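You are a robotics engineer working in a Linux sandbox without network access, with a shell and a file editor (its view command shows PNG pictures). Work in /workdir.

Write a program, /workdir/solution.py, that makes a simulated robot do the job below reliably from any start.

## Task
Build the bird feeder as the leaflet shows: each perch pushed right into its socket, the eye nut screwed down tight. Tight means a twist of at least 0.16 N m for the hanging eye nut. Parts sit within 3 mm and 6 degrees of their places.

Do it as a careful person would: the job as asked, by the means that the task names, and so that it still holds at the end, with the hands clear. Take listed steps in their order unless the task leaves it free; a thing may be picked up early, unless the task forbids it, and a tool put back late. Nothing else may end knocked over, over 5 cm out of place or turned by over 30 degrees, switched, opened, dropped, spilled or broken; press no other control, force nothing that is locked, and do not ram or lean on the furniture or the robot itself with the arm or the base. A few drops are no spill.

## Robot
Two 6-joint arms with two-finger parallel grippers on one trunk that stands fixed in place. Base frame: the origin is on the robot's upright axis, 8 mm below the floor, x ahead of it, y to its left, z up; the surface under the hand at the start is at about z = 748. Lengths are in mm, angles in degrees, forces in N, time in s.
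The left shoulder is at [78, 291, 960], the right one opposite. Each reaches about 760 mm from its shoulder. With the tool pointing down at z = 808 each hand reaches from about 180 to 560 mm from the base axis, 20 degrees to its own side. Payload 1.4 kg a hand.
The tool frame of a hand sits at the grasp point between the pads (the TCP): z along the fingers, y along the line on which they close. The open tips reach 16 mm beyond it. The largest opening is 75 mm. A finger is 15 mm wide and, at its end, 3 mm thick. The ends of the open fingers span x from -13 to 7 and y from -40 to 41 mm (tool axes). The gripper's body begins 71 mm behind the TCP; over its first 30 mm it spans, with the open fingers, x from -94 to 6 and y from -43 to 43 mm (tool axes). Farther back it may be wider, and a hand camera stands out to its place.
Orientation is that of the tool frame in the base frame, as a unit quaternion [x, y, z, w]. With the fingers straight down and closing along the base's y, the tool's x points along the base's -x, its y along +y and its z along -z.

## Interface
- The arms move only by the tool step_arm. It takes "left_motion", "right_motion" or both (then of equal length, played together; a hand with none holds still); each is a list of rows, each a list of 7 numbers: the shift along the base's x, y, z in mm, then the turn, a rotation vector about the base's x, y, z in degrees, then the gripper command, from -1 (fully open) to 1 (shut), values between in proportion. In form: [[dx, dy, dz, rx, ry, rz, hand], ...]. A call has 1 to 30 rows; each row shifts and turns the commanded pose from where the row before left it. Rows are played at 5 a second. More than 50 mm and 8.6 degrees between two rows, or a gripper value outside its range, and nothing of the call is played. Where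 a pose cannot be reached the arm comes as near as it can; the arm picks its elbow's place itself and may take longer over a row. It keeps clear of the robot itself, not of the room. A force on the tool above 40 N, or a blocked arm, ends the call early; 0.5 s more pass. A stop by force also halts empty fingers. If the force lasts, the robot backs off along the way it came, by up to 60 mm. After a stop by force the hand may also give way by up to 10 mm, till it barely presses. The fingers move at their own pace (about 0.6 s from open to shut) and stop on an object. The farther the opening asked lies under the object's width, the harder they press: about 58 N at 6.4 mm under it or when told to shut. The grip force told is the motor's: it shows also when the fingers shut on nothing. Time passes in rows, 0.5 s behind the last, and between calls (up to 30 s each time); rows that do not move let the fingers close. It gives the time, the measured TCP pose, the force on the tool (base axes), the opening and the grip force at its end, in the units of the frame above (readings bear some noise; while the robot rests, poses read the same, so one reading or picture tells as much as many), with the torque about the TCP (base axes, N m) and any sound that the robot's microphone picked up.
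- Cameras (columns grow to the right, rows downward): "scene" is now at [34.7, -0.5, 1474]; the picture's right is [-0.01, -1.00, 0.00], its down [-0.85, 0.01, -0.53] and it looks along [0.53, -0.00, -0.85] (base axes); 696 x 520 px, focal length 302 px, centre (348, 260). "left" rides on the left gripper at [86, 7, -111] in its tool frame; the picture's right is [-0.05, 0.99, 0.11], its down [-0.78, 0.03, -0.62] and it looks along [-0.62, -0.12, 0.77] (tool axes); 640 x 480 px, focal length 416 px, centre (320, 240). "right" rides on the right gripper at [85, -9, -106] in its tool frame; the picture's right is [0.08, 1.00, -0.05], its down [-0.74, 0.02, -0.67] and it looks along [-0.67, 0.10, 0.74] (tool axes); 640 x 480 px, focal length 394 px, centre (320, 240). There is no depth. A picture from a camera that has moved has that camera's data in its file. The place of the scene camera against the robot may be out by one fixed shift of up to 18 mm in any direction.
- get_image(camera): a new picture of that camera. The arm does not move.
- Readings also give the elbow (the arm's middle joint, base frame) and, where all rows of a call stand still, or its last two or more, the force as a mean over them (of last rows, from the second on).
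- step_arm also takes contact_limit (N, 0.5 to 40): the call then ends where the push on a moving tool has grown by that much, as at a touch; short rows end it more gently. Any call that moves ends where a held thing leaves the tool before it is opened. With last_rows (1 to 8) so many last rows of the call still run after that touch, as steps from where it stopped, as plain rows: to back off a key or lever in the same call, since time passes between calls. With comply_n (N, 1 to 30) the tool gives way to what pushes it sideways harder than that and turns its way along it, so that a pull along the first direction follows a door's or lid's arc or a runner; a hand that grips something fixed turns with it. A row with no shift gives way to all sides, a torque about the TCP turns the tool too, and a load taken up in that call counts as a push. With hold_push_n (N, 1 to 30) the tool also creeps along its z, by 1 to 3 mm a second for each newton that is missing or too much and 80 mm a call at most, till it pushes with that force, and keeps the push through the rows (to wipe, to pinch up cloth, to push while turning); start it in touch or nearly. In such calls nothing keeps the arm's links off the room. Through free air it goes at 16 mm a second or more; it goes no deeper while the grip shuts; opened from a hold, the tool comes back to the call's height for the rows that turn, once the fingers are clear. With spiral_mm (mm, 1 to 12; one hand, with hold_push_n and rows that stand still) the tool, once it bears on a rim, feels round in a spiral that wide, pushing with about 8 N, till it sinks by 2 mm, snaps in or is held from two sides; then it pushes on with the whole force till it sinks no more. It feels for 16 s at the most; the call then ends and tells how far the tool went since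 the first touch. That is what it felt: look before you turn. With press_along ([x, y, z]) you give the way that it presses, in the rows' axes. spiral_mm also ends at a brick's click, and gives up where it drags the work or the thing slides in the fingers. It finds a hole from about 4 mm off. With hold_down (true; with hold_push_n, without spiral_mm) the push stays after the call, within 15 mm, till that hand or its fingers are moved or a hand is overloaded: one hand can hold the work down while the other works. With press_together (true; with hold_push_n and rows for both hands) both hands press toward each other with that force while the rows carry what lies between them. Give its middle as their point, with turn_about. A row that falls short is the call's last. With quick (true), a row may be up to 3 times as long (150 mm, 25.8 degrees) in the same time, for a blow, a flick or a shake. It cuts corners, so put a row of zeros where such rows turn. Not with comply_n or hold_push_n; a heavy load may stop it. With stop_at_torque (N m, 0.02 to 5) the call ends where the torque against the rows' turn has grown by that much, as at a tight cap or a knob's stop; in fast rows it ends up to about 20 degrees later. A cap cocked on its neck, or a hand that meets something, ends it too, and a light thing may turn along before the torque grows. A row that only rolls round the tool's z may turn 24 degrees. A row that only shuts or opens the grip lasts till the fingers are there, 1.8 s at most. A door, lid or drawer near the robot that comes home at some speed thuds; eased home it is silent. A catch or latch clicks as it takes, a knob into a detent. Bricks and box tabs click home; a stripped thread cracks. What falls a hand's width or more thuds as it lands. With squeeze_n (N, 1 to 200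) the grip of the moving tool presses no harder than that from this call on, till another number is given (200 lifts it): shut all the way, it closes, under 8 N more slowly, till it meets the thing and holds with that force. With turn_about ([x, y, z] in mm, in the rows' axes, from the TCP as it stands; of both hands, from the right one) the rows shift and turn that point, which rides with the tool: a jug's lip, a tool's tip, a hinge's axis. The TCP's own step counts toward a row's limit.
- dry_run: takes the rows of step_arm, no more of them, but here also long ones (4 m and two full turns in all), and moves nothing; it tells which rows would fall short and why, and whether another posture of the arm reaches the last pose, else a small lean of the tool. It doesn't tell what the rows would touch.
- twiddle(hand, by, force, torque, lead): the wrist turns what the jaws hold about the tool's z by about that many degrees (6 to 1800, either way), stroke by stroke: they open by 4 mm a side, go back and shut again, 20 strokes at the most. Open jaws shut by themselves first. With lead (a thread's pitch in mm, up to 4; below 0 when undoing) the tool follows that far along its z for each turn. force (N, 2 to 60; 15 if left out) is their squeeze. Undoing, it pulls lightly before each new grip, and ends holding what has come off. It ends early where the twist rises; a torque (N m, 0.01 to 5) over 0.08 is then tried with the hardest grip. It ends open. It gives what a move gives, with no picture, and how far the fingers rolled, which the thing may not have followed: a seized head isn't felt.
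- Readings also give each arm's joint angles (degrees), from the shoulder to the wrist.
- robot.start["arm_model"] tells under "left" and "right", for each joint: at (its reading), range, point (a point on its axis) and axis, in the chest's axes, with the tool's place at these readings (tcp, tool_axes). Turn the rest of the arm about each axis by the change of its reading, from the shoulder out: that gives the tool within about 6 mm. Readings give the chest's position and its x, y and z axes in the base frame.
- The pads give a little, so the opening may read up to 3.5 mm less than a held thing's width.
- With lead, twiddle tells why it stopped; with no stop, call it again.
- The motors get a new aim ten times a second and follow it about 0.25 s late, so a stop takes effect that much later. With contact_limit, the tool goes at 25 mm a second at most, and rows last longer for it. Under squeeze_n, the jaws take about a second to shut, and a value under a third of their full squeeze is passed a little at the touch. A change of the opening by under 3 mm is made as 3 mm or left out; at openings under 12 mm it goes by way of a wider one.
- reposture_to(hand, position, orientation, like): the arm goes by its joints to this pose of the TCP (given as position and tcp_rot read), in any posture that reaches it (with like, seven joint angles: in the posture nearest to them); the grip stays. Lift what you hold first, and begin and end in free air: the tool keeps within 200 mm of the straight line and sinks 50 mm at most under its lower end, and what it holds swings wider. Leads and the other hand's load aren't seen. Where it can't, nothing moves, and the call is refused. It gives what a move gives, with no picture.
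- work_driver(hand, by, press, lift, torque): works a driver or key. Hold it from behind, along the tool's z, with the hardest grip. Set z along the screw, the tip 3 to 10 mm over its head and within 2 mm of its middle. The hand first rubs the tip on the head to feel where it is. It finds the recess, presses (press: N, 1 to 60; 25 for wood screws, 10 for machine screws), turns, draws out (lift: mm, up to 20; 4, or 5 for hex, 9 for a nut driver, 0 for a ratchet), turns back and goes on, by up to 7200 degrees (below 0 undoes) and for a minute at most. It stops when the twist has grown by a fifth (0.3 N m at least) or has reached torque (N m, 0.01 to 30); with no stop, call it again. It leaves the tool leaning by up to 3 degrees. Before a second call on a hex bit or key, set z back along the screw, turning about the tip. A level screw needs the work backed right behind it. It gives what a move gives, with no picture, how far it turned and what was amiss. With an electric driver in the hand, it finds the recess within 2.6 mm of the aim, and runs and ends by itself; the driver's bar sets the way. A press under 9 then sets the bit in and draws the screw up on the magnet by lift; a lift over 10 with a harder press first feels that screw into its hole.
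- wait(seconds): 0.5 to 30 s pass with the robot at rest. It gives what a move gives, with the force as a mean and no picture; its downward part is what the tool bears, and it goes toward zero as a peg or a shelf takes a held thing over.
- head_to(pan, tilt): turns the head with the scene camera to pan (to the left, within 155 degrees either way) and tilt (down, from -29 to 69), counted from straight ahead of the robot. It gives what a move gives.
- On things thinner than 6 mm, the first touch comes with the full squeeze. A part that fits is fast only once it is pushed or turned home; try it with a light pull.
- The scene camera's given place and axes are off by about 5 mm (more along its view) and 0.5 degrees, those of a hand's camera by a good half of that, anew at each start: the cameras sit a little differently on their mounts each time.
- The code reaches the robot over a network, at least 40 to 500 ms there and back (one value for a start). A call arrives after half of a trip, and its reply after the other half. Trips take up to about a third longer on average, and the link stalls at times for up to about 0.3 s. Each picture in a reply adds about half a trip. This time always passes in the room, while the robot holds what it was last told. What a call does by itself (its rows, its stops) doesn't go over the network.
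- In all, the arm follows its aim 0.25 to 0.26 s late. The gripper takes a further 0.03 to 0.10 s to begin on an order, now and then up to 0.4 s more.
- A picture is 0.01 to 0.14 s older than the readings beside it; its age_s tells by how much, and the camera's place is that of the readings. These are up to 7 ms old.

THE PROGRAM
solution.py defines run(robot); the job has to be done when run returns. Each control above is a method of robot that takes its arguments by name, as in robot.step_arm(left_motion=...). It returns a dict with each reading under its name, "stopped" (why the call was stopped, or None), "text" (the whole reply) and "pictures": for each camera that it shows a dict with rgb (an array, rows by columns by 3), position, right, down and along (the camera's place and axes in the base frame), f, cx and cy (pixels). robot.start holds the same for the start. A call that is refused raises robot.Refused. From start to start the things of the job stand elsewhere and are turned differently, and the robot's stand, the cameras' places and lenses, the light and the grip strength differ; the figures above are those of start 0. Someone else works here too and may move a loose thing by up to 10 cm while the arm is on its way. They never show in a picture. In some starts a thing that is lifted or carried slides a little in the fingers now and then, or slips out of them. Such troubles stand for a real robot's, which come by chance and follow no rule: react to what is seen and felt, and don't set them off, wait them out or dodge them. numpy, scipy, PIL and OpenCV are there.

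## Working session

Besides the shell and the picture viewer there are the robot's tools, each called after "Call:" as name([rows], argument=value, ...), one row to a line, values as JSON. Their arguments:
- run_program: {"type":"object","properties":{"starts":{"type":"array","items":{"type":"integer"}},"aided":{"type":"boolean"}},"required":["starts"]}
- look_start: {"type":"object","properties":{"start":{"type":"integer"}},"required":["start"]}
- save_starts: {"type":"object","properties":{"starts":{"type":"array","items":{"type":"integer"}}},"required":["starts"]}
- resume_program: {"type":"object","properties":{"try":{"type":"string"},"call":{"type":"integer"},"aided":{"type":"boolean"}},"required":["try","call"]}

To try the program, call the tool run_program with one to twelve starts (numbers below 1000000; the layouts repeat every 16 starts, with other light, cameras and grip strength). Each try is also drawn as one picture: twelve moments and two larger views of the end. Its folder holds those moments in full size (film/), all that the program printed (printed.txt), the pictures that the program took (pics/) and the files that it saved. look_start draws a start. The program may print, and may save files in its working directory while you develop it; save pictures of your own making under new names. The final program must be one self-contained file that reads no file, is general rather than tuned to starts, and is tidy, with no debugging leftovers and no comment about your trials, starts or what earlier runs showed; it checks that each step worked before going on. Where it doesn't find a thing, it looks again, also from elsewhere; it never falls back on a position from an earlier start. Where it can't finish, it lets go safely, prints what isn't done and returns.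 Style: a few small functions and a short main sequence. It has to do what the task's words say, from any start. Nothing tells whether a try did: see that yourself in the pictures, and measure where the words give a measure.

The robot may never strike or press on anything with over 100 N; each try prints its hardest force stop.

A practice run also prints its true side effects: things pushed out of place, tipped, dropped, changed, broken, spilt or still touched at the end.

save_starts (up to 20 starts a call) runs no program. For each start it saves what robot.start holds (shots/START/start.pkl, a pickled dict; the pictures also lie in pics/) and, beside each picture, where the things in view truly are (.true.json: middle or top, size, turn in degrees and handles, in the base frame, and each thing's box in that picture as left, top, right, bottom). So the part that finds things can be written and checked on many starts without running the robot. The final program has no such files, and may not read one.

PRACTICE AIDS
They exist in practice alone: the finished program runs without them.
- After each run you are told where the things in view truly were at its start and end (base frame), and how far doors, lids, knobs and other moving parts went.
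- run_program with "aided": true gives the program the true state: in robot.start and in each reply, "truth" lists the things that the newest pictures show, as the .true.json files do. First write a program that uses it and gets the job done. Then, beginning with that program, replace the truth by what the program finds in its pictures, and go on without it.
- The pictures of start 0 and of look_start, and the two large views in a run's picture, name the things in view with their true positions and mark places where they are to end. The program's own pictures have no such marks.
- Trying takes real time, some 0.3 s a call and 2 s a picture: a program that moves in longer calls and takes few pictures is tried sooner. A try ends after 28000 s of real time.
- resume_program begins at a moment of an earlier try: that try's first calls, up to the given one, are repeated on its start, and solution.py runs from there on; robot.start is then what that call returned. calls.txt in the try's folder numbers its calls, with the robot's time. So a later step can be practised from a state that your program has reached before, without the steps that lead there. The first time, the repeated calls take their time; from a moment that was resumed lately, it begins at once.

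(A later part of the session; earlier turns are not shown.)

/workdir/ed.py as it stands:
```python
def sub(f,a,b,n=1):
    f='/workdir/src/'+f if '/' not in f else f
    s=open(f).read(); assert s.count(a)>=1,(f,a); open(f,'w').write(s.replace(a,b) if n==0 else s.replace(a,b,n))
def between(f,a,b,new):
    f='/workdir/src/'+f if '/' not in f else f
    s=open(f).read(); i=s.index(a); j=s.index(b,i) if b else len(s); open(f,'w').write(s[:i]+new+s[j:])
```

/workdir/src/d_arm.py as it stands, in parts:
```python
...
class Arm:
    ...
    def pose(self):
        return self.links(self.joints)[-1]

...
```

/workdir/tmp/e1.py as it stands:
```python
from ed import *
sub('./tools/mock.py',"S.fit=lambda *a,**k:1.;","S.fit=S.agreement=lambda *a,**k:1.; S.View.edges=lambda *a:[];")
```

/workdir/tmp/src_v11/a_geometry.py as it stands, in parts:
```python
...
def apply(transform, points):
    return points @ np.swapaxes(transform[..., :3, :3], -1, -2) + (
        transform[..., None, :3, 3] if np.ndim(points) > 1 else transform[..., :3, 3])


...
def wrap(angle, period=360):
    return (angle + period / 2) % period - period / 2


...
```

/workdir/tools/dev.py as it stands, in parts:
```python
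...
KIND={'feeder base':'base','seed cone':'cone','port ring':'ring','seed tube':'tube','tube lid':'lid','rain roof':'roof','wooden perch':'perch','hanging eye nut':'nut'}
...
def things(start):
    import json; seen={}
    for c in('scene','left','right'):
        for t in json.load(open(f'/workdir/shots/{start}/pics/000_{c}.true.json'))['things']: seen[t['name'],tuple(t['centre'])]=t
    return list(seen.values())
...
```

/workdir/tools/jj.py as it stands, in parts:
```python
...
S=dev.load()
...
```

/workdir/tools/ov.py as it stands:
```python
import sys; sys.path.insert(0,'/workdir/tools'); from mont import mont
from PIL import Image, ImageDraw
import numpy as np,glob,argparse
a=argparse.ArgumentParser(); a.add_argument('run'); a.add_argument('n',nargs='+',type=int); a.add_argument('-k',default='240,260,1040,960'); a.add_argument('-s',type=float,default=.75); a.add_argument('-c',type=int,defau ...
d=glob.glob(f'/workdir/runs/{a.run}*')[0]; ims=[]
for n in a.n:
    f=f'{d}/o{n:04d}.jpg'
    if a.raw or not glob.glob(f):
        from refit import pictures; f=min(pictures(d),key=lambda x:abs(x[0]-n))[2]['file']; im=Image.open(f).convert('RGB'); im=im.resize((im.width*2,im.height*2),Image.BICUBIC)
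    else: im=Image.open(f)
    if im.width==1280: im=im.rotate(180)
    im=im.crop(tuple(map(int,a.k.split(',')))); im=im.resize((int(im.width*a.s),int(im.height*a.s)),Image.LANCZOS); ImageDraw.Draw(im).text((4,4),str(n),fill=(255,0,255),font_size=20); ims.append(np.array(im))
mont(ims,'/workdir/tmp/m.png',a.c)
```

```bash
cd /workdir && cat src/l_detect.py src/m_survey.py; cat tools/mock.py
```

```text
# ---------------------------------------------------------------- finding loose parts

# Weights on log RGB that give about 1 for a part against the table, the least that they give, and the range of the
# part's brightness against the table. The clear tubes look bluer than a deep brown table and greener than a pale one.
TINTS = {
    "base": ([(-2, 2, 0)], 0.4, -9, 0.1),
    "roof": ([(-2, 2, 0)], 0.4, -9, 0.1),
    "ring": ([(-2, 2, 0)], 0.4, -9, -0.25),
    "lid": ([(1.6, -1.6, 0)], 0.42, -9, 0),
    "cone": ([(0.7, 1, -1.7)], -0.1, -0.2, 9),
    "tube": ([(-3, -0.4, 3), (-12, 16, -4.5)], 0.3, -0.35, 9),
    "nut": ([(1.2, 1, -2.2)], 0.1, -9, 0.15),
    "perch": ([(0, 0.7, 0.7)], 0, -0.5, 9),
}
ODDNESS = np.float32([(-6.6, 6.6, 0), (1.65, 1.65, -3.3), (0, 2.3, 0)])


def over_rest(world, point):
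    """Whether a point is over the perches' rest; until that is mapped, any point may be."""
    return world.rest is None or (abs(apply(inv(world.rest), point)) < (30, 85, 99)).all()


def centroid(polygon):
    moments = cv2.moments(polygon)
    return np.array([moments["m10"], moments["m01"]]) / (moments["m00"] + 1e-9)


def overlap(first, second, excused=0):
    common = cv2.intersectConvexConvex(first, second)[0]
    return common / max(cv2.contourArea(first) + cv2.contourArea(second) - common - excused, common + 1e-9)


class Scan:
    """A view seen as patches that stand out from the table, whose grain is taken out of the picture."""

    def __init__(self, view):
        self.view, self.world, self.camera = view, view.world, view.camera.pose()
        self.plane = np.r_[np.c_[view.focal * np.eye(2), view.centre], [Z]] @ (inv(self.camera) @ self.world.table.pose())[:3, [0, 1, 3]]
        tones, free = np.log(cv2.GaussianBlur(view.rgb.astype(np.float32), (0, 0), 0.8) + 8), self.open_to_sight()
        spots = box(np.arange(200, 800, 7), np.arange(-600, 601, 7), [1])
        spots = spots[(spots @ self.world.area.T).max(1) < 40]
        spots = spots[sample(np.pad(np.float32(free[1:-1, 1:-1]), 1), self.pixels(spots[None]))[0] > 0.9]
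        self.tones = None
        if len(spots) > 60:
            tones -= np.median(sample(tones, self.pixels(spots[None]))[0], 0)
            self.table = norm(np.diff(tones), axis=2) < 0.25
            if self.world.grain is None:
                self.world.grain = self.grain(tones, spots)
            self.tones = tones - self.bare_table(tones, free & self.table & (tones[..., 1] > -0.35))
            self.oddness = np.sqrt(cv2.GaussianBlur(((self.tones @ ODDNESS.T) ** 2).sum(2), (0, 0), 0.8))
            self.backdrop = cv2.dilate(self.wider_than(np.uint8(self.oddness > 0.35), 65), np.ones((3, 3), np.uint8)) > 0

    def pixels(self, spots):
        image = spots @ self.plane.T
        return image[..., :2] / np.maximum(image[..., 2:], 1e-3)

    def grain(self, tones, spots):
        """The direction in which the table's colour changes least."""
        ways = spin(Z, np.arange(0, 180, 0.5))[:, None, :3, 0]
        ahead, behind = (sample(tones, self.pixels(spots + length * ways)) for length in (12, -12))
        return ways[np.minimum(norm(ahead - behind, axis=2), 0.15).mean(1).argmin(), 0]

    def bare_table(self, tones, bare):
        """The table's own colour at each pixel: the mean of the bare table along the grain."""
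        layers = np.dstack([tones, bare]) * bare[..., None]
        total = sum(cv2.warpPerspective(layers, self.plane @ (np.eye(3) + np.outer(length * self.world.grain, Z)) @ inv(self.plane),
                                        bare.shape[::-1]) for length in np.r_[-75:-20:10, 25:80:10])
        return total[..., :3] / (total[..., 3:] + 0.2)

    def silhouette(self, kind, place):
        cloud = CLOUDS[kind][CLOUDS[kind][:, 2] < (12 if kind == "base" else 99)] * self.world.scale
        return cv2.convexHull(self.view.project(apply(inv(self.camera) @ place, cloud)).clip(-3000, 3000).astype(np.float32))

    def filled(self, polygon, growth=0):
        mask = cv2.fillConvexPoly(np.zeros(self.view.rgb.shape[:2], np.uint8), np.rint(polygon).astype(np.int32), 1)
        return cv2.dilate(mask, np.ones((2 * growth + 1,) * 2, np.uint8)) > 0

    def open_to_sight(self, *ignore):
        """The pixels that neither the robot nor a known part covers."""
        covered = [self.filled(self.silhouette(part.kind, part.pose()), 1) for part in self.world.parts if part not in ignore]
        return np.isinf(self.view.robot_depth) & ~np.any(covered, 0)

    def wider_than(self, cue, width):
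        """What is left of a cue where things narrower than so many millimetres are taken out."""
        size = int(width * self.view.focal / (origin(self.camera)[2] - self.world.level)) | 1
        return cv2.morphologyEx(cue, cv2.MORPH_OPEN, np.ones((size, size), np.uint8))

    def likeness(self, kind):
        likeness = (self.tones @ np.float32(TINTS[kind][0]).T).max(2)
        return likeness - self.wider_than(likeness, 12) if kind == "perch" else likeness

    def presence(self, part):
        """How well a part stands out where it is believed to be; None if that can't be seen."""
        polygon = self.silhouette(part.kind, part.pose())
        inside, around = (self.filled(polygon, growth) & self.open_to_sight(part) for growth in (0, 7))
        if self.tones is None or inside.sum() < 0.7 * cv2.contourArea(polygon) + 5 or around.sum() < inside.sum() + 20:
            return None
        return max(np.clip(cue[inside], 0, 1).mean() - np.clip(np.median(cue[around & ~inside]), 0, 1)
                   for cue in (self.likeness(part.kind), self.oddness))

    def on_plane(self, pixel, height):
        ray = self.camera[:3, :3] @ np.r_[(pixel - self.view.centre) / self.view.focal, 1]
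        return origin(self.camera) + ray * (self.world.level + height - origin(self.camera)[2]) / min(ray[2], -1e-3)

    def patches(self, kind):
        """The outlines and the strength of patches that have about a part's colour and size and lie on the table."""
        likeness, free, (_, least, darkest, brightest) = self.likeness(kind), self.open_to_sight(), TINTS[kind]
        cues = likeness, likeness * ~self.backdrop, self.oddness, self.oddness * ~self.backdrop
        for mask in [cue > level for cue in cues for level in (0.25, 0.37, 0.55, 0.8, 1.1)]:
            for contour in cv2.findContours(np.uint8(mask & free), cv2.RETR_LIST, cv2.CHAIN_APPROX_SIMPLE)[0]:
                if cv2.contourArea(contour, oriented=True) > -12:
                    continue
                polygon = cv2.convexHull(np.float32(contour + [(0.5, 0), (-0.5, 0), (0, 0.5), (0, -0.5)]).reshape(-1, 2))
                spot = self.on_plane(centroid(polygon), 15)
                expected = self.silhouette(kind, pose(spot - 15 * Z) @ stances(self.world, kind)[0])
                if 180 < spot[0] < 900 and abs(spot[1]) < 700 and 0.35 < cv2.contourArea(polygon) / (cv2.contourArea(expected) + 1) < 2.2:
                    inside, around = self.filled(polygon), self.filled(polygon, 6) & ~self.filled(polygon, 2)
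                    strength = min(likeness[inside].mean(), 1)
                    if (strength > least and darkest < np.median(self.tones[inside, 1]) < brightest
                            and free[inside].mean() > 0.8 and self.table[around].mean() > 0.4):
                        yield polygon, strength

    def stances(self, kind):
        """Parts are taken to have fallen over only once the work has begun."""
        return stances(self.world, kind)[:None if self.world.stack else 1]

    def covers(self, kind, polygon):
        """Poses in which a part lies centred on a patch."""
        lift = (REST_HEIGHT - 4) * (kind == "perch" and over_rest(self.world, self.on_plane(centroid(polygon), REST_HEIGHT)))
        for stance in self.stances(kind):
            height = apply(stance, CLOUDS[kind])[:, 2].clip(0, 58).mean() + lift
            spot = self.on_plane(centroid(polygon), height)
            for yaw in range(0, 360, 15) if stance[2, 2] < 0.7 else range(0, 180, {"ring": 10, "perch": 5}.get(kind, 180)):
                place = pose(spot + (lift - height) * Z, yaw * Z) @ stance
                yield pose(spot - self.on_plane(centroid(self.silhouette(kind, place)), height)) @ place

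    def completed(self, kind, polygon, place):
        """The best overlap with a patch, and the pose for it, if the rest of the part may lie where it can't be made out."""
        blind, trials = (self.backdrop | ~self.open_to_sight()) & ~self.filled(polygon), []
        for shifted in pose(box(range(-14, 15, 7), range(-14, 15, 7), [0])) @ place:
            silhouette = self.silhouette(kind, shifted)
            trials.append((overlap(polygon, silhouette, 0.7 * np.count_nonzero(blind & self.filled(silhouette))), shifted))
        return max(trials, key=lambda trial: trial[0])

    def candidates(self, kind):
        """For the best patches, a score and the pose in which a part covers them best."""
        found, best = [], []
        for polygon, strength in self.patches(kind):
            bonus = (0.5 if kind == "perch" else 0.3) * strength
            for place in self.covers(kind, polygon):
                found.append((overlap(polygon, self.silhouette(kind, place)) + bonus, bonus, polygon, place))
        for score, bonus, polygon, place in sorted(found, key=lambda entry: -entry[0]):
            if score > 0.65 and len(best) < 6 * len(self.stances(kind)) and all(
                    norm(origin(place) - origin(other)) > 20 or place[:3, 2] @ other[:3, 2] < 0.7 for _, other in best):
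                score, place = self.completed(kind, polygon, place)
                best.append((score + bonus, place))
        return best


def in_row(world, place, others):
    """Whether another perch lies beside this place, as they do on their rest."""
    return any(abs(local[0, 0]) > 0.94 and abs(local[0, 3]) < 20 and abs(abs(local[1, 3]) - 36) < 8
               for local in [inv(place) @ other for other in others + [perch.pose() for perch in world.loose("perch")]])


def sighted(view, part, place):
    """Tells the belief that a part lies on the table in the direction in which a camera sees this place."""
    part.lay(place, 4)
    part.scatter(100)
    ray = unit(apply(inv(place), origin(view.camera.pose())))
    view.world.belief.tighten(relative_jacobian(view, part)[:3], (np.eye(3) - np.outer(ray, ray)) / 12)


def detect(view, part, standard):
    """Searches a picture for a missing part. It is taken to be at the best patch, if that is up to the standard."""
    world, scan, trials = view.world, Scan(view), []
    before, candidates = world.belief.state(), scan.candidates(part.kind) if scan.tones is not None else []
    for score, place in candidates:
        if part.kind == "perch" and not in_row(world, place, [other for _, other in candidates]):
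            score -= 0.3
        sighted(view, part, place)
        world.parts.append(part)
        trials.append((score + (fit(view, part) or 0), part.nominal, world.belief.state()))
        trace_trial(view, part, score, trials[-1][0] - score)
        world.parts.remove(part)
        world.belief.restore(before)
    score, part.nominal, state = max(trials, key=lambda trial: trial[0], default=(0, part.nominal, None))
    if score > standard + 0.4 * (view.camera is world.head and len(scan.stances(part.kind)) > 1):
        world.belief.restore(state)
        part.scatter(3, 6)
        world.missing.remove(part)
        world.parts.append(part)
        note("found", part.kind, score, origin(part.pose()))


# ---------------------------------------------------------------- looking round

LOOKOUTS = [(-28, 370), (-35, 220), (5, 370), (10, 220), (35, 220)]


def scan(world, arm, standard):
    """Checks the known parts in a new picture and searches it for the missing ones."""
    view = world.view(arm)
    if world.stack:
        seek_stack(world, [view], (0, 12, 50))
    for perch in world.loose("perch"):
        perch.loosen((8, 0, 0.3, 0, 0.3, 0))
    shares = fit_all(view, world.parts)
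    patches = Scan(view)
    for part in world.loose():
        presence = patches.presence(part)
        if presence is not None and shares[part] is not None and (presence < 0.15 or shares[part] < 0.6 - 0.1 * (presence > 0.5)):
            note("LOST", part.kind, presence, shares[part], origin(part.pose()))
            world.lose(part)
    for part in sorted(world.missing, key=lambda part: KIT.index(part.kind)):
        detect(view, part, standard)


def survey(world, thorough):
    """Looks with the head, then with the hands from above: everywhere, or until nothing is missing."""
    for standard in (1.85, 1.65, 1.45):
        for arm in world.arms:
            hover(world, arm)
        for pan in (0, 28, -28):
            world.call("head_to", pan=pan, tilt=56)
            scan(world, None, standard)
        for arm in world.arms:
            for lookout in LOOKOUTS:
                if thorough or world.missing:
                    hover(world, arm, *lookout)
                    scan(world, arm, standard)
            hover(world, arm)
        if not world.missing:
            return
        thorough = False
    raise Trouble(f"a {world.missing[0].kind} is nowhere to be seen")


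def map_room(world):
    """Takes the space among the parts as free table, and fences off what lies beyond it and the perches' rest."""
    centres = np.array([origin(part.pose())[:2] for part in world.parts], np.float32)
    world.area = ConvexHull(centres).equations
    frame = pose(world.level * Z, wrap(azimuth(world.grain) + 90, 180) * Z)
    spread = apply(inv(frame), scenery(world)[:-len(world.fixtures)])
    (near, right, _), (far, left, _) = spread.min(0) - (0, 250, 0), spread.max(0) + (60, 250, 0)
    heights = np.arange(0, 241, 40)
    fence = np.vstack([box([far], np.arange(right, left, 30), heights), box(np.arange(near, far, 30), (right, left), heights)])
    perches = np.array([perch.pose() for perch in world.loose("perch")])
    yaws = azimuth(perches[:, :3, 0])
    rest = pose(np.r_[origin(perches).mean(0)[:2], world.level], (yaws[0] + np.median(wrap(yaws - yaws[0], 180))) * Z)
    world.rest = rest @ slide(X, np.median(origin(inv(rest) @ perches)[:, 0]))
    rails = box((-30, -24, 24, 30), np.arange(-78, 79, 4), [15.5])
    world.fixtures = np.vstack([PLATFORM, apply(frame, fence), apply(world.rest, rails)])
    world.stack = world.loose("base")
    note("ROOM", azimuth(frame[:3, 0]), world.scale, world.level)


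"""kinematic stand-in for the robot; python tools/mock.py [start] runs exp.py against it"""
import sys,pickle,os,numpy as np; sys.path.insert(0,'/workdir/tools')
import dev
from scipy.spatial.transform import Rotation
class Mock:
    class Refused(Exception): pass
    def __init__(s,S,start): s.S=S; s.start=pickle.load(open(f'/workdir/shots/{start}/start.pkl','rb')); s.w=None; s.t=0; s.q={}; s.th=dev.things(start); s.tq=0
    def reply(s):
        r=dict(s.start,t=s.t,stopped=None,text='t',pictures={},truth=s.th)
        for a in s.w.arms:
            T=s.S.link_frames(a.mount,s.q.get(a.name,a.joints))[-1]; r[a.name+'_position']=T[:3,3].tolist(); r[a.name+'_tcp_rot']=Rotation.from_matrix(T[:3,:3]).as_quat().tolist(); r[a.name+'_grip_width']=a.grip if a.grip>0 else s.width(a)
        if any(a.force[2]<-14 for a in s.w.arms): s.tq+=1
        r['left_torque']=r['right_torque']=[0,0,.1+.04*max(0,s.tq-30)]
        return r
    def width(s,a):
        p=a.load or getattr(a,'target',None)
        return dict(base=6,perch=7,nut=19,cone=14,ring=57,tube=57,lid=17,roof=22)[p.kind]*s.w.scale if len(s.w.stack)<9 else 6
    def step_arm(s,**k):
        S=s.S
        for a in s.w.arms:
            rows=k.get(a.name+'_motion')
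            if not rows: continue
            rows=np.array(rows); assert len(rows)<=30 and np.linalg.norm(rows[:,:3],axis=1).max()<50 and np.linalg.norm(rows[:,3:6],axis=1).max()<8.6
            T=s.aims.setdefault(a.name,a.reading(s.start)); q=s.q.get(a.name,a.joints)
            for row in rows:
                T=S.nudged(T,row[:6]); c=S.joint_angles(a.mount,T)[0]
                q=np.clip(q,c-a.lag.predict(q,np.ones(6)),c-a.lag.predict(q,-np.ones(6)))
            if len(rows)>3 and (rows[-2,:6]@rows[-1,:6]<0) and (rows[-2,:6]@rows[-3,:6]<0): q=c-a.lag.predict(q,0)
            s.aims[a.name]=T; s.q[a.name]=q
        s.t+=len(k.get('left_motion') or k['right_motion'])*.2+.7; return s.reply()
    aims=None
    def dry_run(s,**k): return dict(text="ok")
    def wait(s,**k): return s.reply()
    def head_to(s,**k): return s.reply()
    def get_image(s,camera):
        p=dict(s.start['pictures'][camera]); s.t+=.3
        for a in s.w.arms:
            if a.name==camera:
                T=s.S.link_frames(a.mount,a.joints)[-1]@a.camera_mount; p.update(position=T[:3,3],right=T[:3,0],down=T[:3,1],along=T[:3,2])
        return dict(s.reply(),pictures={camera:p})
def setup(start,quiet=False):
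    S=dev.load(); m=Mock(S,start); m.aims={}; S.dev=dev
    call=S.World.call; view=S.World.view
    def c(w,*a,**k): m.w=w; return call(w,*a,**k)
    def v(w,*a,**k): m.w=w; return view(w,*a,**k)
    S.yielding=lambda q,f:0*q; S.enter=lambda w,a,place,lead,way,tol:S.settle(w,a,S.carrying(a,S.slide(way,5)@place()))
    clasp=S.clasp
    def cl(w,a,p,*x): a.target=p; return clasp(w,a,p,*x)
    S.clasp=cl
    init=S.World.__init__
    def i(w,r):
        init(w,r); b=[t for t in m.th if t['name']=='feeder base'][0]; w.belief.mean[w.growth]=b['size'][2]/247-1; w.belief.mean[w.table.index[2]]=b['foot_top_z'][0]-745
    S.World.__init__=i; S.View.__init__=lambda v,w,p,c:setattr(v,'world',w)
    S.World.call,S.World.view=c,v; S.fit=S.agreement=lambda *a,**k:1.; S.View.edges=lambda *a:[]; exec(open('/workdir/tools/aid.py').read(),S.__dict__)
    os.makedirs(f'/workdir/tmp/mock/{start}',exist_ok=True); os.chdir(f'/workdir/tmp/mock/{start}')
    for f in ('notes.txt','log.pkl'):
        if os.path.exists(f): os.remove(f)
    return S,m
if __name__=='__main__':
    S,m=setup(int(sys.argv[1]) if len(sys.argv)>1 else 3)
    dev.checkpoint=lambda *a,**k:None
    exec(compile(open('/workdir/exp.py').read(),'/workdir/exp.py','exec'),S.__dict__)
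    try: S.experiment(dev.rig(S,m,False))
    finally: print(''.join(l[:170].rstrip()+'\n' for l in open('notes.txt').readlines() if 'look' not in l)[-int(os.environ.get('N',1500)):])
```

```bash
cd /workdir && cp tmp/src_v11/f_world.py src/f_world.py && sed -n '/^def watch/,/^def line_up/p' tmp/src_v11/h_handling.py && cat ed.py && cat tools/refit.py && cat tools/aid.py | head -80
```

```text
def watch(world, arm):
    """Looks with both hands at the feeder, and at the load, which may have slid."""

    def unsettle(doubt):
        arm.load.loosen(doubt * IN_HAND)
        centre_load(arm)

    views = [world.view(eye) for eye in (arm, world.other(arm))]
    if not seek_stack(world, views):
        raise Trouble("the feeder is not where it was")
    if arm.load.kind == "perch":
        seek(views[::-1], [arm.load], unsettle, (0.3, 2, 5) if len(views[1].edges(arm.load)) > 60 else [0.3])
    else:
        seek(views, [arm.load], unsettle, (0.3, 2, 5))
    note("watch", world.belief.mean[arm.load.index])


def line_up(world, arm, place, lead, way, tolerance):
def sub(f,a,b,n=1):
    f='/workdir/src/'+f if '/' not in f else f
    s=open(f).read(); assert s.count(a)>=1,(f,a); open(f,'w').write(s.replace(a,b) if n==0 else s.replace(a,b,n))
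def between(f,a,b,new):
    f='/workdir/src/'+f if '/' not in f else f
    s=open(f).read(); i=s.index(a); j=s.index(b,i) if b else len(s); open(f,'w').write(s[:i]+new+s[j:])
import sys,pickle,glob,cv2,os; sys.path.insert(0,'/workdir/tools'); from jj import *
np.set_printoptions(precision=2,suppress=True,linewidth=200)
def files(d): return [f for f in sorted(glob.glob(d+'/pics/*.png'),key=lambda f:int(os.path.basename(f).split('_')[0])) if '/000_' not in f]
def pictures(d):
    L=[(n,k['camera'],r['pictures'][k['camera']]) for n,c,k,r in log(d) if c=='get_image']
    return [(n,name,dict(p,file=f)) for (n,name,p),f in zip(L,files(d)[-len(L):])]
def viewof(w,name,p):
    p=dict(p,rgb=cv2.imread(p['file'])[...,::-1].copy())
    arm={a.name:a for a in w.arms}.get(name)
    if arm: arm.follow(S.camera_pose(p)@S.inv(arm.camera_mount))
    else: w.head.nominal=S.camera_pose(p)
    return S.View(w,p,arm.camera if arm else w.head)
def worlds(d):
    import zlib; V={}
    with open(d+'/views.pkl','rb') as f:
        while 1:
            try: n,name,z=pickle.load(f); V[n]=z
            except EOFError: return lambda n: pickle.loads(zlib.decompress(V[n]))
def notes(d):
    import re; return [(int(m[1]),m[2]) for l in open(d+'/notes.txt') for m in [re.match(r'\[(\d+) \S+ \S+ (.*)',l)] if m]
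"""truth-based stand-in for scan; used by the mock only"""
def truth_pose(w,t):
    k=dev.KIND[t['name']]; c=np.array(t['centre'],float); s=w.scale
    if k=='perch': return pose(c,(0,0,t['yaw']))
    if k=='nut': return pose(c,(0,0,t['yaw']))@spin(X,106)@slide(Z,-22*s)
    return pose([*c[:2],t['foot_top_z'][0]],(0,0,t['yaw']))
def scan(w,arm,standard):
    th=w.robot.r.th; w.grain=spin(Z,wrap([t for t in th if t['name']=='perch rest'][0]['yaw'],90)+90)[:3,0]
    for part in list(w.missing):
        for t in th:
            if dev.KIND.get(t['name'])!=part.kind: continue
            T=truth_pose(w,t)
            if any(p.kind==part.kind and norm(origin(p.pose())-origin(T))<22 for p in w.parts): continue
            part.lay(T,1); w.missing.remove(part); w.parts.append(part); break
```

```bash
cd /workdir && grep -n -E "STEP|TROUBLE|FETCH|RELAY|grip |PERCH" runs/044_start114/notes.txt | cut -c1-170 | head -80; cat tools/n.sh
```

```text
3:[0 t0 w0] STEP finding the parts
31:[30 t66 w84] STEP mapping the table
34:[30 t66 w84] STEP making room round the base
38:[30 t66 w86] STEP cone
39:[30 t66 w87] FETCH cone 7.66 left -40.0 58.0
43:[33 t79 w98] TROUBLE the cone is not where it was
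67:[52 t118 w137] FETCH cone 7.17 left -30.0 58.0
73:[59 t141 w156] grip cone 13.3 [-0.96 -0.21 -0.98 -0.12  0.12 -0.  ]
105:[78 t181 w206] TROUBLE a move ended early (out of reach)
117:[97 t221 w251] FETCH cone 7.86 left -36.63 58.0
123:[104 t238 w265] grip cone 13.7 [-0.94  0.65 -0.38  0.12 -0.05 -0.11]
171:[127 t280 w321] TROUBLE a move ended early (out of reach)
183:[146 t322 w375] FETCH cone 7.33 left 44.1 58.0
188:[152 t341 w389] grip cone 13.7 [ 0.95 -0.65  0.87  0.01 -0.26 -0.13]
229:[173 t380 w435] TROUBLE a move ended early (out of reach)
241:[193 t425 w488] FETCH cone 6.75 left -55.82 58.0
247:[200 t446 w505] grip cone 13.7 [-0.26  0.22 -0.12  0.16  0.05 -0.15]
286:[222 t485 w553] STEP lower ring
287:[222 t485 w553] FETCH ring 10.43 left 73.19 61.0
292:[228 t502 w567] grip ring 56.6 [ 1.01  0.64  0.99 -0.   -0.27  0.04]
338:[254 t546 w627] STEP first perch
339:[254 t546 w627] PERCH 0 4.58 right
340:[254 t546 w627] FETCH perch 6.08 right 67.71 42.27
346:[262 t571 w648] grip perch 6.7 [ 0.17  0.03  0.01  0.02 -0.03 -0.13]
366:[276 t604 w705] grip ring 56.6 [ 0.95 -0.    1.04 -0.03 -0.38  0.04]
575:[389 t903 w1455] TROUBLE the right arm is held back
587:[405 t938 w1504] TROUBLE a place is out of the right arm's reach
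597:[416 t955 w1528] TROUBLE a place is out of the right arm's reach
607:[427 t972 w1551] TROUBLE a place is out of the right arm's reach
617:[438 t988 w1573] TROUBLE a place is out of the right arm's reach
627:[449 t1005 w1597] TROUBLE a place is out of the right arm's reach
#!/bin/bash
# n.sh run start from to [width] [exclude]: notes between two call numbers
awk -v a=$3 -v b=$4 '/^\[[0-9]+ t/{n=substr($1,2)+0; if(n>=a&&n<=b){$2="";$3="";print}}' /workdir/runs/$1_start$2/notes.txt | tr -s ' ' | grep -vE "${6:-zzzz}" | cut -c2-${5:-140}
```

```bash
cd /workdir && export OMP_NUM_THREADS=1 PYTHONPATH=$PYTHONPATH:/workdir && python - <<'E'
from ed import *
old=open('tmp/src_v11/h_handling.py').read()
w=old[old.index('def watch'):old.index('def line_up')]
between('h_handling.py','def watch','def line_up',w)
sub('./tools/mock.py','lead,way,tol:','lead,way,tol=0:')
E
tools/n.sh 044 114 254 300 150; tools/n.sh 044 114 380 420 150
```

```text
254 look253 left base:.86/2
254 look254 right base:.88/4
254 seek base [0.87]
254 look253 left ring:.92/1
254 look254 right ring:.87/2
254 seek ring [0.89]
254 PLACED ring [ 0.08 -0.58 0.21] 0.38 -0.34
254 CHECKPOINT lower_ring call 254
254 STEP first perch
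254 PERCH 0 4.58 right
254 FETCH perch 6.08 right 67.71 42.27
258 look257 right base:.84/22 roof:.64/35 ring:.78/24 ring:.86/4 tube:.67/0 perch:.90/3 perch:.78/38 perch:.82/27 perch:.79/52!
258 settle [-0.58 -1.44 -0.7 -0.16 0.31 -0.05]
260 look259 right perch:.93/3
260 settle [ 2. -1.21 0.01 -0.13 -0.17 -0.25]
261 settle [-0.07 -0.19 -0.16 -0.06 0.04 -0.13]
262 grip perch 6.7 [ 0.17 0.03 0.01 0.02 -0.03 -0.13]
264 stand by -40.0 300 20 0.61
267 look266 right base:.81/8 ring:.80/3
267 look267 left base:.78/2 ring:.91/1
267 seek base [0.82]
267 look267 left perch:.67/6 perch:.67/3 perch:.82/2
267 look266 right perch:.35/8! perch:.52/3 perch:.70/7
267 seek perch [0.51 0.44 0.58] WIDE
267 watch [ 1.78 3.56 8.16 -2.75 8.36 -0.04]
270 look269 right base:.67/4 ring:.82/5
270 look270 left base:.79/1 ring:.90/0
270 seek base [0.79]
270 look270 left perch:.54/5 perch:.77/7 perch:.78/8
270 look269 right perch:.62/42! perch:.64/5 perch:.55/21
270 seek perch [0.5 0.55 0.49] WIDE
270 watch [ -4.71 1.45 5.81 -11.69 1.81 -1.76]
273 look272 left base:.86/3 roof:.94/0 ring:.87/6 tube:.94/6 tube:.81/3 perch:.53/10 perch:.46/4!
273 settle [ 0.34 -0.75 0.22 0.04 -0.12 -0.11]
275 look274 left ring:.90/1
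275 settle [ 1.04 -0.3 1.18 0.11 -0.26 -0.28]
276 grip ring 56.6 [ 0.95 -0. 1.04 -0.03 -0.38 0.04]
278 look277 right base:.68/2 ring:.86/2
278 look278 left base:.76/5 ring:.92/4
278 seek base [0.8]
278 look278 left perch:.45/9!
278 look277 right perch:.69/17
278 seek perch [0.52]
278 watch [ -4.39 0.56 6.51 -11.81 1.38 0.12]
279 settle [ -9.84 -4.03 -11.11 -1.5 2.23 0.06]
280 settle [-10.06 -3.93 -10.65 -1.53 2.05 0.13]
281 settle [-9.65 -3.05 -9.84 -1.36 2.02 0.02]
282 settle [-10.41 -2.85 -9.52 -1.43 1.72 0.45]
283 settle [-10.59 -1.98 -8.72 -1.36 2.12 0.62]
285 look284 right base:.70/25 ring:.71/2
285 look285 left base:.72/4 ring:.68/18
285 seek base [0.7]
285 look285 left
285 look284 right perch:.53/4
285 seek perch [0.53]
285 watch [ -4.18 0.33 6.15 -11.77 1.22 -0.91]
285 line up [-12.44 5.22 -10.11]
286 settle [-12.96 -0.68 -7.52 -0.83 2.1 1.24]
287 settle [-13.1 -0.59 -7.19 -0.69 2.15 0.99]
288 settle [-13.21 -0.13 -6.95 -0.61 2.34 1.02]
289 settle [-12.89 0.02 -6.46 -0.75 2.56 1.02]
290 settle [-12.72 0.13 -6.05 -0.51 2.29 0.91]
292 look291 right base:.70/3 ring:.62/1
292 look292 left base:.73/13 ring:.84/23
292 seek base [0.72]
292 look292 left
292 look291 right perch:.48/11!
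292 seek perch [0.5]
292 watch [ -4.15 0.65 6.09 -11.77 1.28 -0.89]
292 line up [-12.07 5.07 -7.41]
293 settle [-12.75 0.27 -5.75 -0.42 2.41 0.97]
294 settle [-12.56 0.24 -5.37 -0.6 2.6 1.01]
295 settle [-11.56 -0.16 -5.32 -0.72 2.45 0.73]
296 settle [-10.91 -0.75 -5.04 -0.75 2.06 0.52]
297 settle [-11.02 -0.81 -5.02 -0.8 2.15 0.51]
299 look298 right base:.75/7 ring:.66/15
299 look299 left base:.75/10 ring:.86/16
299 seek base [0.75]
299 look299 left
299 look298 right perch:.42/10!
299 seek perch [0.5]
299 watch [ -4.13 1. 6.05 -11.77 1.32 -0.76]
299 line up [-10.32 4.23 -6.57]
300 settle [-11.24 -0.65 -5.14 -0.85 2.12 0.58]
380 look379 right base:.76/9 ring:.87/7
380 look380 left base:.78/11 ring:.67/4
380 seek base [0.77]
380 look380 left
380 look379 right perch:.68/5
380 seek perch [0.68]
380 watch [ -1.78 3.58 11.28 -15.12 -9.86 1.04]
381 settle [-12.41 -7.61 -7.97 -2.54 2.4 0. ]
382 settle [-12.18 -7.77 -7.86 -2.27 2.39 0.11]
383 settle [-11.72 -7.3 -7.96 -2.24 2.5 -0.14]
384 settle [-11.15 -7.36 -7.76 -2.25 2.51 -0.17]
385 settle [-10.78 -7.49 -7.67 -2.17 2.26 -0.17]
387 look386 right base:.77/15 base:.78/1 base:.78/0
387 look387 left base:.54/4 ring:.60/6 base:.77/0 ring:.53/14 base:.74/0 ring:.52/4
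387 seek base [0.64 0.54 0.5 ]
387 look387 left
387 look386 right perch:.53/34
387 seek perch [0.53]
387 watch [ -0.52 3.94 12.8 -15.53 -14.36 1.68]
387 line up [-11.25 -4. -15.74]
388 LAG [-13.69 -10.56 -11.44 -2.83 2.99 -0.09]
389 TROUBLE the right arm is held back
399 look399 scene base:.76/7 ring:.61/1 base:.72/0 ring:.62/1 base:.72/0 ring:.60/1
399 seek base [0.68 0.52 0.48]
399 look399 scene base:.75/2 roof:.87/0 ring:.84/0 ring:.60/1 lid:.95/0 tube:.83/0 tube:.85/0 perch:.56/4 perch:.55/0 nut:.88/0 perch:.66/2
399 LOST perch 0.12 0.55 [542.39 -17.07 755.52]
399 found perch 1.9 [447.46 -23.66 755.75]
401 look401 scene base:.77/2 ring:.68/0
401 seek base [0.73]
403 look401 scene base:.77/1 roof:.92/0 ring:.88/0 ring:.67/0 lid:.93/0 tube:.87/0 tube:.85/0 perch:.59/3 nut:.88/0 perch:.71/0 perch:.90/1
403 look403 scene base:.77/1 ring:.68/0
403 seek base [0.73]
405 look403 scene base:.77/0 roof:.92/0 ring:.85/0 ring:.68/0 lid:.92/0 tube:.88/0 tube:.91/0 perch:.55/3 nut:.83/0 perch:.72/0 perch:.90/0
405 TROUBLE a place is out of the right arm's reach
410 look410 scene base:.75/0 ring:.58/0 base:.71/0 ring:.59/3 base:.71/0 ring:.58/2
410 seek base [0.67 0.5 0.46]
412 look410 scene base:.75/0 roof:.93/0 ring:.85/0 ring:.59/0 lid:.91/0 tube:.85/0 tube:.89/0 perch:.59/3 nut:.79/0 perch:.61/0 perch:.90/0
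412 look412 scene base:.76/0 ring:.61/0 base:.74/0 ring:.61/1 base:.74/0 ring:.62/1
412 seek base [0.68 0.53 0.5 ]
414 look412 scene base:.76/0 roof:.94/0 ring:.83/0 ring:.60/0 lid:.90/0 tube:.87/0 tube:.86/0 perch:.62/1 nut:.90/0 perch:.66/0 perch:.88/0
414 look414 scene base:.77/0 ring:.68/0
414 seek base [0.72]
416 look414 scene base:.77/0 roof:.92/0 ring:.86/0 ring:.68/0 lid:.92/0 tube:.90/0 tube:.88/0 perch:.62/2 nut:.86/0 perch:.64/0 perch:.89/0
416 TROUBLE a place is out of the right arm's reach
```

```bash
cd /workdir && export OMP_NUM_THREADS=1 PYTHONPATH=$PYTHONPATH:/workdir && python tools/ov.py 044_start114 257 259 267 268 -k 0,0,1280,960 -s 0.5 -c 2
```

```text
(no output)
```

View /workdir/tmp/m.png

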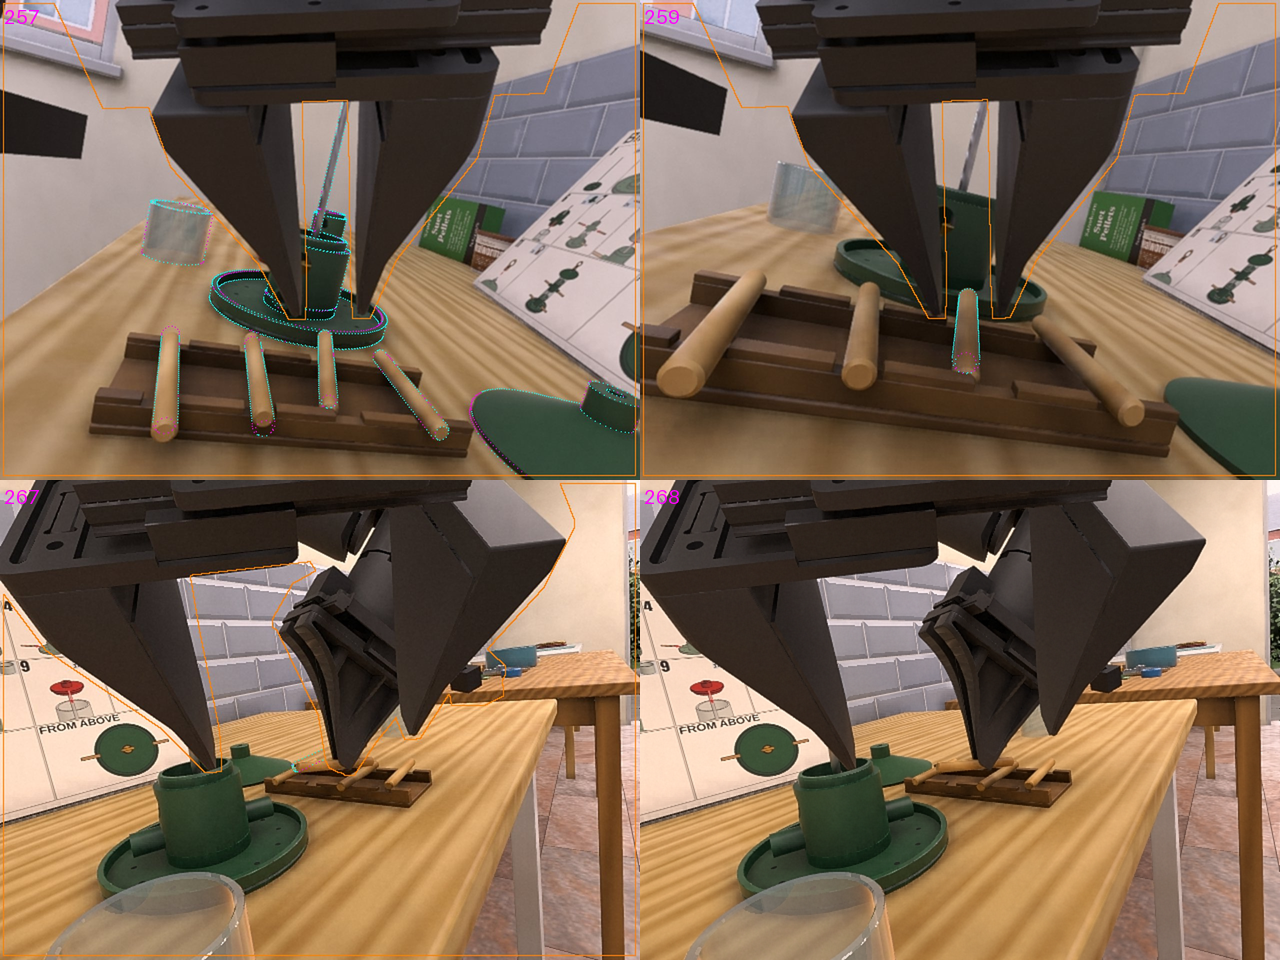

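```bash
cd /workdir && export OMP_NUM_THREADS=1 PYTHONPATH=$PYTHONPATH:/workdir && cat tools/jj.py | head -40 && cat > tmp/e7.py <<'E'
import sys; sys.path.insert(0,'/workdir/tools')
from refit import *
import dev
for st in range(16):
    th=dev.things(st); r=[t for t in th if t['name']=='perch rest'][0]
    R=S.pose(r['centre'],(0,0,r['yaw']))
    print(st,r['size'],' | '.join('%5.1f %5.1f yaw %5.1f z %4.1f %4.1f'%(*S.apply(S.inv(R),np.array(t['centre'],float))[:2],S.wrap(t['yaw']-r['yaw'],90),t['foot_top_z'][0]-r['foot_top_z'][0],t['foot_top_z'][1]-r['foot_top_z'][0]) for t in th if dev.KIND.get(t['name'])=='perch'))
E
python tmp/e7.py
```

```text
"""jj.py run start arm from to : per step_arm call: rows, command - joints before, joint change, command - joints after"""
import sys,pickle; sys.path.insert(0,'/workdir/tools'); import dev,numpy as np
S=dev.load()
def log(d):
    out=[]
    with open(d+'/log.pkl','rb') as f:
        while 1:
            try: out.append(pickle.load(f))
            except EOFError: return out
def series(run,start,name):
    import zlib; n0,_,z=pickle.load(open(f'/workdir/runs/{run}_start{start}/views.pkl','rb')); a=pickle.loads(zlib.decompress(z)).arms[name=='right']; aim=a.aim; q=a.joints; out=[]
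    for n,c,k,r in log(f'/workdir/runs/{run}_start{start}'):
        if name+'_position' not in r or n<=n0: continue
        rows=k.get(name+'_motion'); q1=S.joint_angles(a.mount,a.reading(r))[0]
        if rows:
            cs=[S.joint_angles(a.mount,aim)[0]]
            for row in rows: aim=S.nudged(aim,np.r_[np.round(row[:3],1),np.round(row[3:6],2)]); cs.append(S.joint_angles(a.mount,aim)[0])
            out.append((n,np.array(cs),q,q1,r))
            if r['stopped'] or 'out of reach' in r['text']: aim=a.reading(r)
        if c=='reposture_to' and k['hand']==name: aim=S.pose(k['position'],S.Rotation.from_quat(k['orientation']).as_rotvec()/S.RAD)
        q=q1
    return out
if __name__=='__main__':
    run,start,name,lo,hi=sys.argv[1:6]; f=lambda v:' '.join(f'{x:5.2f}' for x in v)
    for n,cs,q,q1,r in series(run,start,name):
        if int(lo)<=n<=int(hi): print(n,len(cs)-1,f(cs[-1]-q),'|',f(q1-q),'|',f(cs[-1]-q1))
0 [55.0, 159.0, 16.0]   0.3 -57.6 yaw   0.0 z 13.0 21.0 |   0.1 -19.2 yaw   5.0 z 13.0 21.0 |   0.5  18.4 yaw   5.0 z 13.0 21.0 |  -0.5  56.2 yaw   0.0 z 13.0 21.0
1 [60.0, 158.0, 15.0]   0.1 -57.0 yaw   0.0 z 11.0 19.0 |   0.6 -18.6 yaw   0.0 z 11.0 19.0 |   0.2  19.2 yaw   0.0 z 11.0 19.0 |  -0.1  57.0 yaw   0.0 z 11.0 19.0
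2 [57.0, 152.0, 14.0]  11.6 -54.5 yaw   5.0 z 12.0 20.0 |  -0.8 -18.1 yaw   0.0 z 12.0 20.0 | -13.5  17.3 yaw -11.0 z  8.0 22.0 |  -0.4  54.7 yaw   0.0 z 12.0 20.0
3 [64.0, 156.0, 14.0]  -0.1 -56.1 yaw   0.0 z 11.0 19.0 |  -0.0 -19.0 yaw   0.0 z 11.0 19.0 |   0.1  18.0 yaw   0.0 z 11.0 19.0 |   0.1  56.1 yaw   2.0 z 11.0 19.0
4 [62.0, 161.0, 16.0]   0.0 -58.0 yaw  -1.0 z 13.0 20.0 |   0.0 -20.0 yaw   0.0 z 13.0 20.0 |   0.0  19.0 yaw   0.0 z 13.0 20.0 |   0.0  58.0 yaw   0.0 z 13.0 20.0
5 [61.0, 143.0, 16.0]  -0.7 -51.5 yaw   0.0 z 13.0 21.0 |   0.1 -17.1 yaw  -4.0 z 13.0 21.0 |  -0.1  17.1 yaw   0.0 z 13.0 21.0 |   0.7  51.5 yaw   3.0 z 13.0 21.0
6 [63.0, 152.0, 15.0]   7.9 -56.5 yaw   0.0 z 12.0 20.0 |   0.2 -18.1 yaw   0.0 z 12.0 20.0 |  -0.2  18.1 yaw   0.0 z 12.0 20.0 |  -0.6  54.3 yaw   0.0 z 12.0 20.0
7 [64.0, 141.0, 16.0]   0.3 -50.2 yaw   0.0 z 12.0 20.0 |   0.7 -16.3 yaw   0.0 z 12.0 20.0 |   0.1  17.5 yaw  -3.0 z 12.0 20.0 |   0.4  51.4 yaw   0.0 z 12.0 20.0
8 [58.0, 142.0, 15.0]  -0.8 -50.7 yaw   0.0 z 13.0 21.0 |  -0.0 -16.5 yaw   0.0 z 13.0 21.0 |  -0.2  17.5 yaw  -3.0 z 13.0 21.0 |  -0.5  51.4 yaw   0.0 z 13.0 21.0
9 [65.0, 156.0, 14.0]   0.9 -56.1 yaw   0.0 z 12.0 19.0 |   0.3 -19.0 yaw   0.0 z 12.0 19.0 |   0.7  18.1 yaw   3.0 z 12.0 19.0 |   0.1  56.1 yaw   0.0 z 12.0 19.0
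10 [64.0, 146.0, 14.0]   0.3 -52.9 yaw   2.0 z 11.0 19.0 |   0.4 -17.7 yaw   0.0 z 11.0 19.0 |   0.5  17.5 yaw   4.0 z 11.0 19.0 |  -0.6  51.9 yaw   0.0 z 11.0 19.0
11 [64.0, 145.0, 16.0]   0.1 -52.0 yaw   0.0 z 12.0 20.0 |  -0.3 -17.3 yaw   0.0 z 12.0 20.0 |   0.3  17.3 yaw   0.0 z 12.0 20.0 |  -0.1  52.0 yaw   0.0 z 12.0 20.0
12 [59.0, 140.0, 14.0]  -0.6 -51.1 yaw   0.0 z 12.0 20.0 |  -0.2 -17.0 yaw   0.0 z 12.0 20.0 |  -0.9  16.1 yaw   0.0 z 12.0 20.0 |  -0.5  50.2 yaw   0.0 z 12.0 20.0
13 [61.0, 157.0, 14.0]   0.1 -56.1 yaw   0.0 z 11.0 19.0 |   0.0 -19.0 yaw   0.0 z 11.0 19.0 |  -0.0  19.0 yaw   0.0 z 11.0 19.0 | -23.0  57.3 yaw -10.0 z 11.0 19.0
14 [57.0, 149.0, 15.0]  -0.5 -53.8 yaw   0.0 z 13.0 21.0 |  -0.8 -17.7 yaw   0.0 z 13.0 21.0 |  -0.1  18.0 yaw   0.0 z 13.0 21.0 |  -0.7  53.1 yaw   1.0 z 13.0 21.0
15 [62.0, 149.0, 16.0]   0.5 -53.9 yaw   0.0 z 13.0 21.0 |   0.8 -17.7 yaw   2.0 z 13.0 21.0 |   0.6  17.8 yaw   0.0 z 13.0 21.0 |   0.3  53.3 yaw   4.0 z 13.0 21.0
```

```bash
cd /workdir && cat tools/wr.py && cat tools/tr.py && ls runs | tail -80 | tr '\n' ' ' && df -h /workdir | tail -1
```

```text
"""wr.py tag glob [kinds]: sequential replay of watch() episodes with the current src; errors of load against base, versus truth"""
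import sys; sys.path.insert(0,'/workdir/tools')
from refit import *; from tr import truth
from multiprocessing import Pool
import os
if os.environ.get('PATCH'): exec(open(os.environ['PATCH']).read(),S.__dict__)
def crop(v,part,c,pre,k=3,h=55,wd=32):
    im=cv2.resize(cv2.getRectSubPix(v.rgb,(2*wd,2*h),(float(c[0]),float(c[1]))),None,fx=k,fy=k,interpolation=cv2.INTER_CUBIC)
    for px,col in (pre,(255,0,0)),(v.outline(part,v.edges(part))[0],(0,255,255)):
        for u in px: cv2.circle(im,tuple(np.rint((u-c+(wd,h))*k-.5).astype(int)),1,col,-1)
    return im[::-1,::-1].copy()
def job(d):
    L={n:(c,k,r) for n,c,k,r in log(d)}; P={n:(name,p) for n,name,p in pictures(d)}; W=worlds(d); eps=[]; out=[]
    for n,t in notes(d):
        if t.startswith(('FETCH','TROUBLE','STEP')): eps.append([])
        if t.startswith('watch'): eps[-1].append(n)
    for ep in filter(None,eps):
        try: w=W(ep[0])
        except Exception: continue
        arm=[a for a in w.arms if a.load][0]; kind=arm.load.kind
        if kind not in KINDS: continue
        at=ep[0]; shown=False
        for i,n in enumerate(ep[:9]):
            for m in range(at+1,n-1):
                c,k,r=L[m]
                if 'left_position' in r and c!='get_image':
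                    for a in w.arms: a.follow(a.reading(r)); a.opening=max(r[a.name+'_grip_width'],0)
            at=n; V={P[m][0]:m for m in (n-1,n)}
            if kind=='perch' and i==1: arm.load.loosen((3,0,0,0,0,0))
            if kind=='perch' and i==2: w.stack[0].scatter(.5); w.stack[-1].loosen(S.RING_PLAY)
            vs={a:viewof(w,*P[V[a.name]]) for a in (arm,w.other(arm))}; w.view=vs.get
            cs=[v.project(S.apply(S.inv(v.camera.pose()),arm.load.point(0,0,0) if kind=='perch' else w.stack[0].point(0,0,S.ROD_TOP-8))) for v in vs.values()]
            show=arm.load if kind=='perch' else w.stack[0]
            pre=[v.outline(show,v.edges(show))[0] for v in vs.values()]; txt=[]; S.note=lambda *a:txt.append(a)
            try: S.watch(w,arm)
            except S.Trouble: out.append((d[-12:],n,kind,i,np.full(4,99.))); break
            th=[x for m in (n-2,n-1,n) for x in truth(L[m][2])]
            b=[x for x in th if x['name']=='feeder base']; p=[x for x in th if dev.KIND.get(x['name'])==kind]
            if not b or not p: continue
            cl=S.CLOUDS[kind]; mid=arm.load.point(0,0,(cl[:,2].min()+cl[:,2].max())/2)
            p=min(p,key=lambda x:S.norm(x['centre']-mid)); b=b[0]
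            e=mid-w.stack[0].point(0,0,S.ROD_TOP*(kind in S.BORES)); tr=np.subtract(p['centre'],b['centre']); tr[2]=p['centre'][2]-b['foot_top_z'][kind in S.BORES]
            T=arm.load.pose(); tilt=np.degrees(abs(np.arcsin(T[2,0])) if kind=='perch' else np.arccos(min(T[2,2],1)))
            tt=p['tilt']
            if kind=='perch': tt=np.degrees(np.arcsin(np.clip((np.diff(p['foot_top_z'])[0]-8*w.scale)/(67*w.scale),0,1)))
            out.append((d[-12:],n,kind,i,np.r_[e-tr,tilt-tt]))
            if (abs(out[-1][4])>(3,3,3,5)).any() and not shown:
                shown=True; im=np.vstack([crop(v,show,c,q,*([2,82,48] if kind=='perch' else [])) for v,c,q in zip(vs.values(),cs,pre)])
                for j,t in enumerate([d[-12:].replace('_start','_'),f'{n} #{i} {kind}',str(out[-1][4].round(0))]+[str(a[2]) for a in txt if a[0]=='seek']): cv2.putText(im,t,(2,330+14*j),0,.45,(255,0,255),1)
                cv2.imwrite(f'/workdir/tmp/wr/{d[-12:].strip("/")}_{n}.png',im[...,::-1])
    return out
KINDS=sys.argv[3:] or ['cone','ring','tube','lid','roof','nut']
if __name__=='__main__':
    ds=[d for d in sorted(glob.glob('/workdir/runs/'+sys.argv[2])) if os.path.exists(d+'/views.pkl')]
    os.system('rm -rf /workdir/tmp/wr; mkdir /workdir/tmp/wr')
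    with Pool(2) as p: R=sum(p.map(job,ds,1),[])
    pickle.dump(R,open(f'/workdir/tmp/wr_{sys.argv[1]}.pkl','wb'))
    for kind in KINDS:
        E=np.array([r[4] for r in R if r[2]==kind and r[3]>0]); lat=np.hypot(*E[:,:2].T)
        print(kind,len(E),'lat med %.2f p90 %.2f >3: %d | z med %.2f abs p90 %.2f >3: %d | tilt p90 %.1f >5: %d'%(np.median(lat),np.percentile(lat,90),(lat>3).sum(),np.median(E[:,2]),np.percentile(abs(E[:,2]),90),(abs(E[:,2])>3).sum(),np.percentile(abs(E[:,3]),90),(abs(E[:,3])>5).sum()))
    ims=[cv2.imread(f) for f in sorted(glob.glob('/workdir/tmp/wr/*.png'))]; print(len(ims),'episodes')
    if ims: cv2.imwrite('/workdir/tmp/m.png',np.hstack(ims[-9:]))
    bad={}
    for r in R:
        if r[3] and np.hypot(*r[4][:2])>3.5: bad.setdefault((r[0].strip('/').replace('_start','_'),r[2]),[]).append('%d:%.0f'%(r[1],np.hypot(*r[4][:2])))
    print('; '.join(' '.join([*k,*v[:3]]) for k,v in bad.items()))
"""tr.py run_start [from to]: truth changes per call"""
import sys; sys.path.insert(0,'/workdir/tools'); from jj import *
def truth(r):
    th=r.get('truth'); return (th['things'] if isinstance(th,dict) else th) or []
if __name__=='__main__':
    lo,hi=map(int,sys.argv[2:4]); seen=set()
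    for n,c,k,r in log('/workdir/runs/'+sys.argv[1]):
        now={(t['name'].split()[-1],*map(int,t['centre']),int(t['yaw']),int(t['tilt'])) for t in truth(r)}
        if lo<=n<=hi and now-seen: print(n,*sorted(now-seen))
        seen|=now
032_start0 032_start15 032_start3 032_start9 033_start100 033_start101 033_start102 033_start103 033_start104 033_start105 033_start106 033_start107 033_start96 033_start97 033_start98 033_start99 034_start16 034_start17 034_start18 034_start19 034_start25 034_start31 035_start25 036_start20 036_start21 036_start22 036_start23 036_start24 036_start26 036_start27 036_start28 036_start29 036_start30 036_start34 036_start41 037_start22 038_start23 039_start48 039_start49 039_start50 039_start51 039_start52 039_start53 039_start55 039_start56 039_start59 039_start60 039_start62 039_start63 040_start56 041_start65 041_start66 041_start70 041_start71 041_start72 041_start73 041_start74 041_start75 041_start76 041_start77 041_start78 041_start79 042_start75 043_start112 043_start113 043_start114 043_start115 043_start116 043_start117 043_start118 043_start119 043_start120 043_start121 043_start122 043_start123 044_start113 044_start114 044_start120 044_start121 044_start123 /dev/vda        252G   13G   69G  16% /
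```

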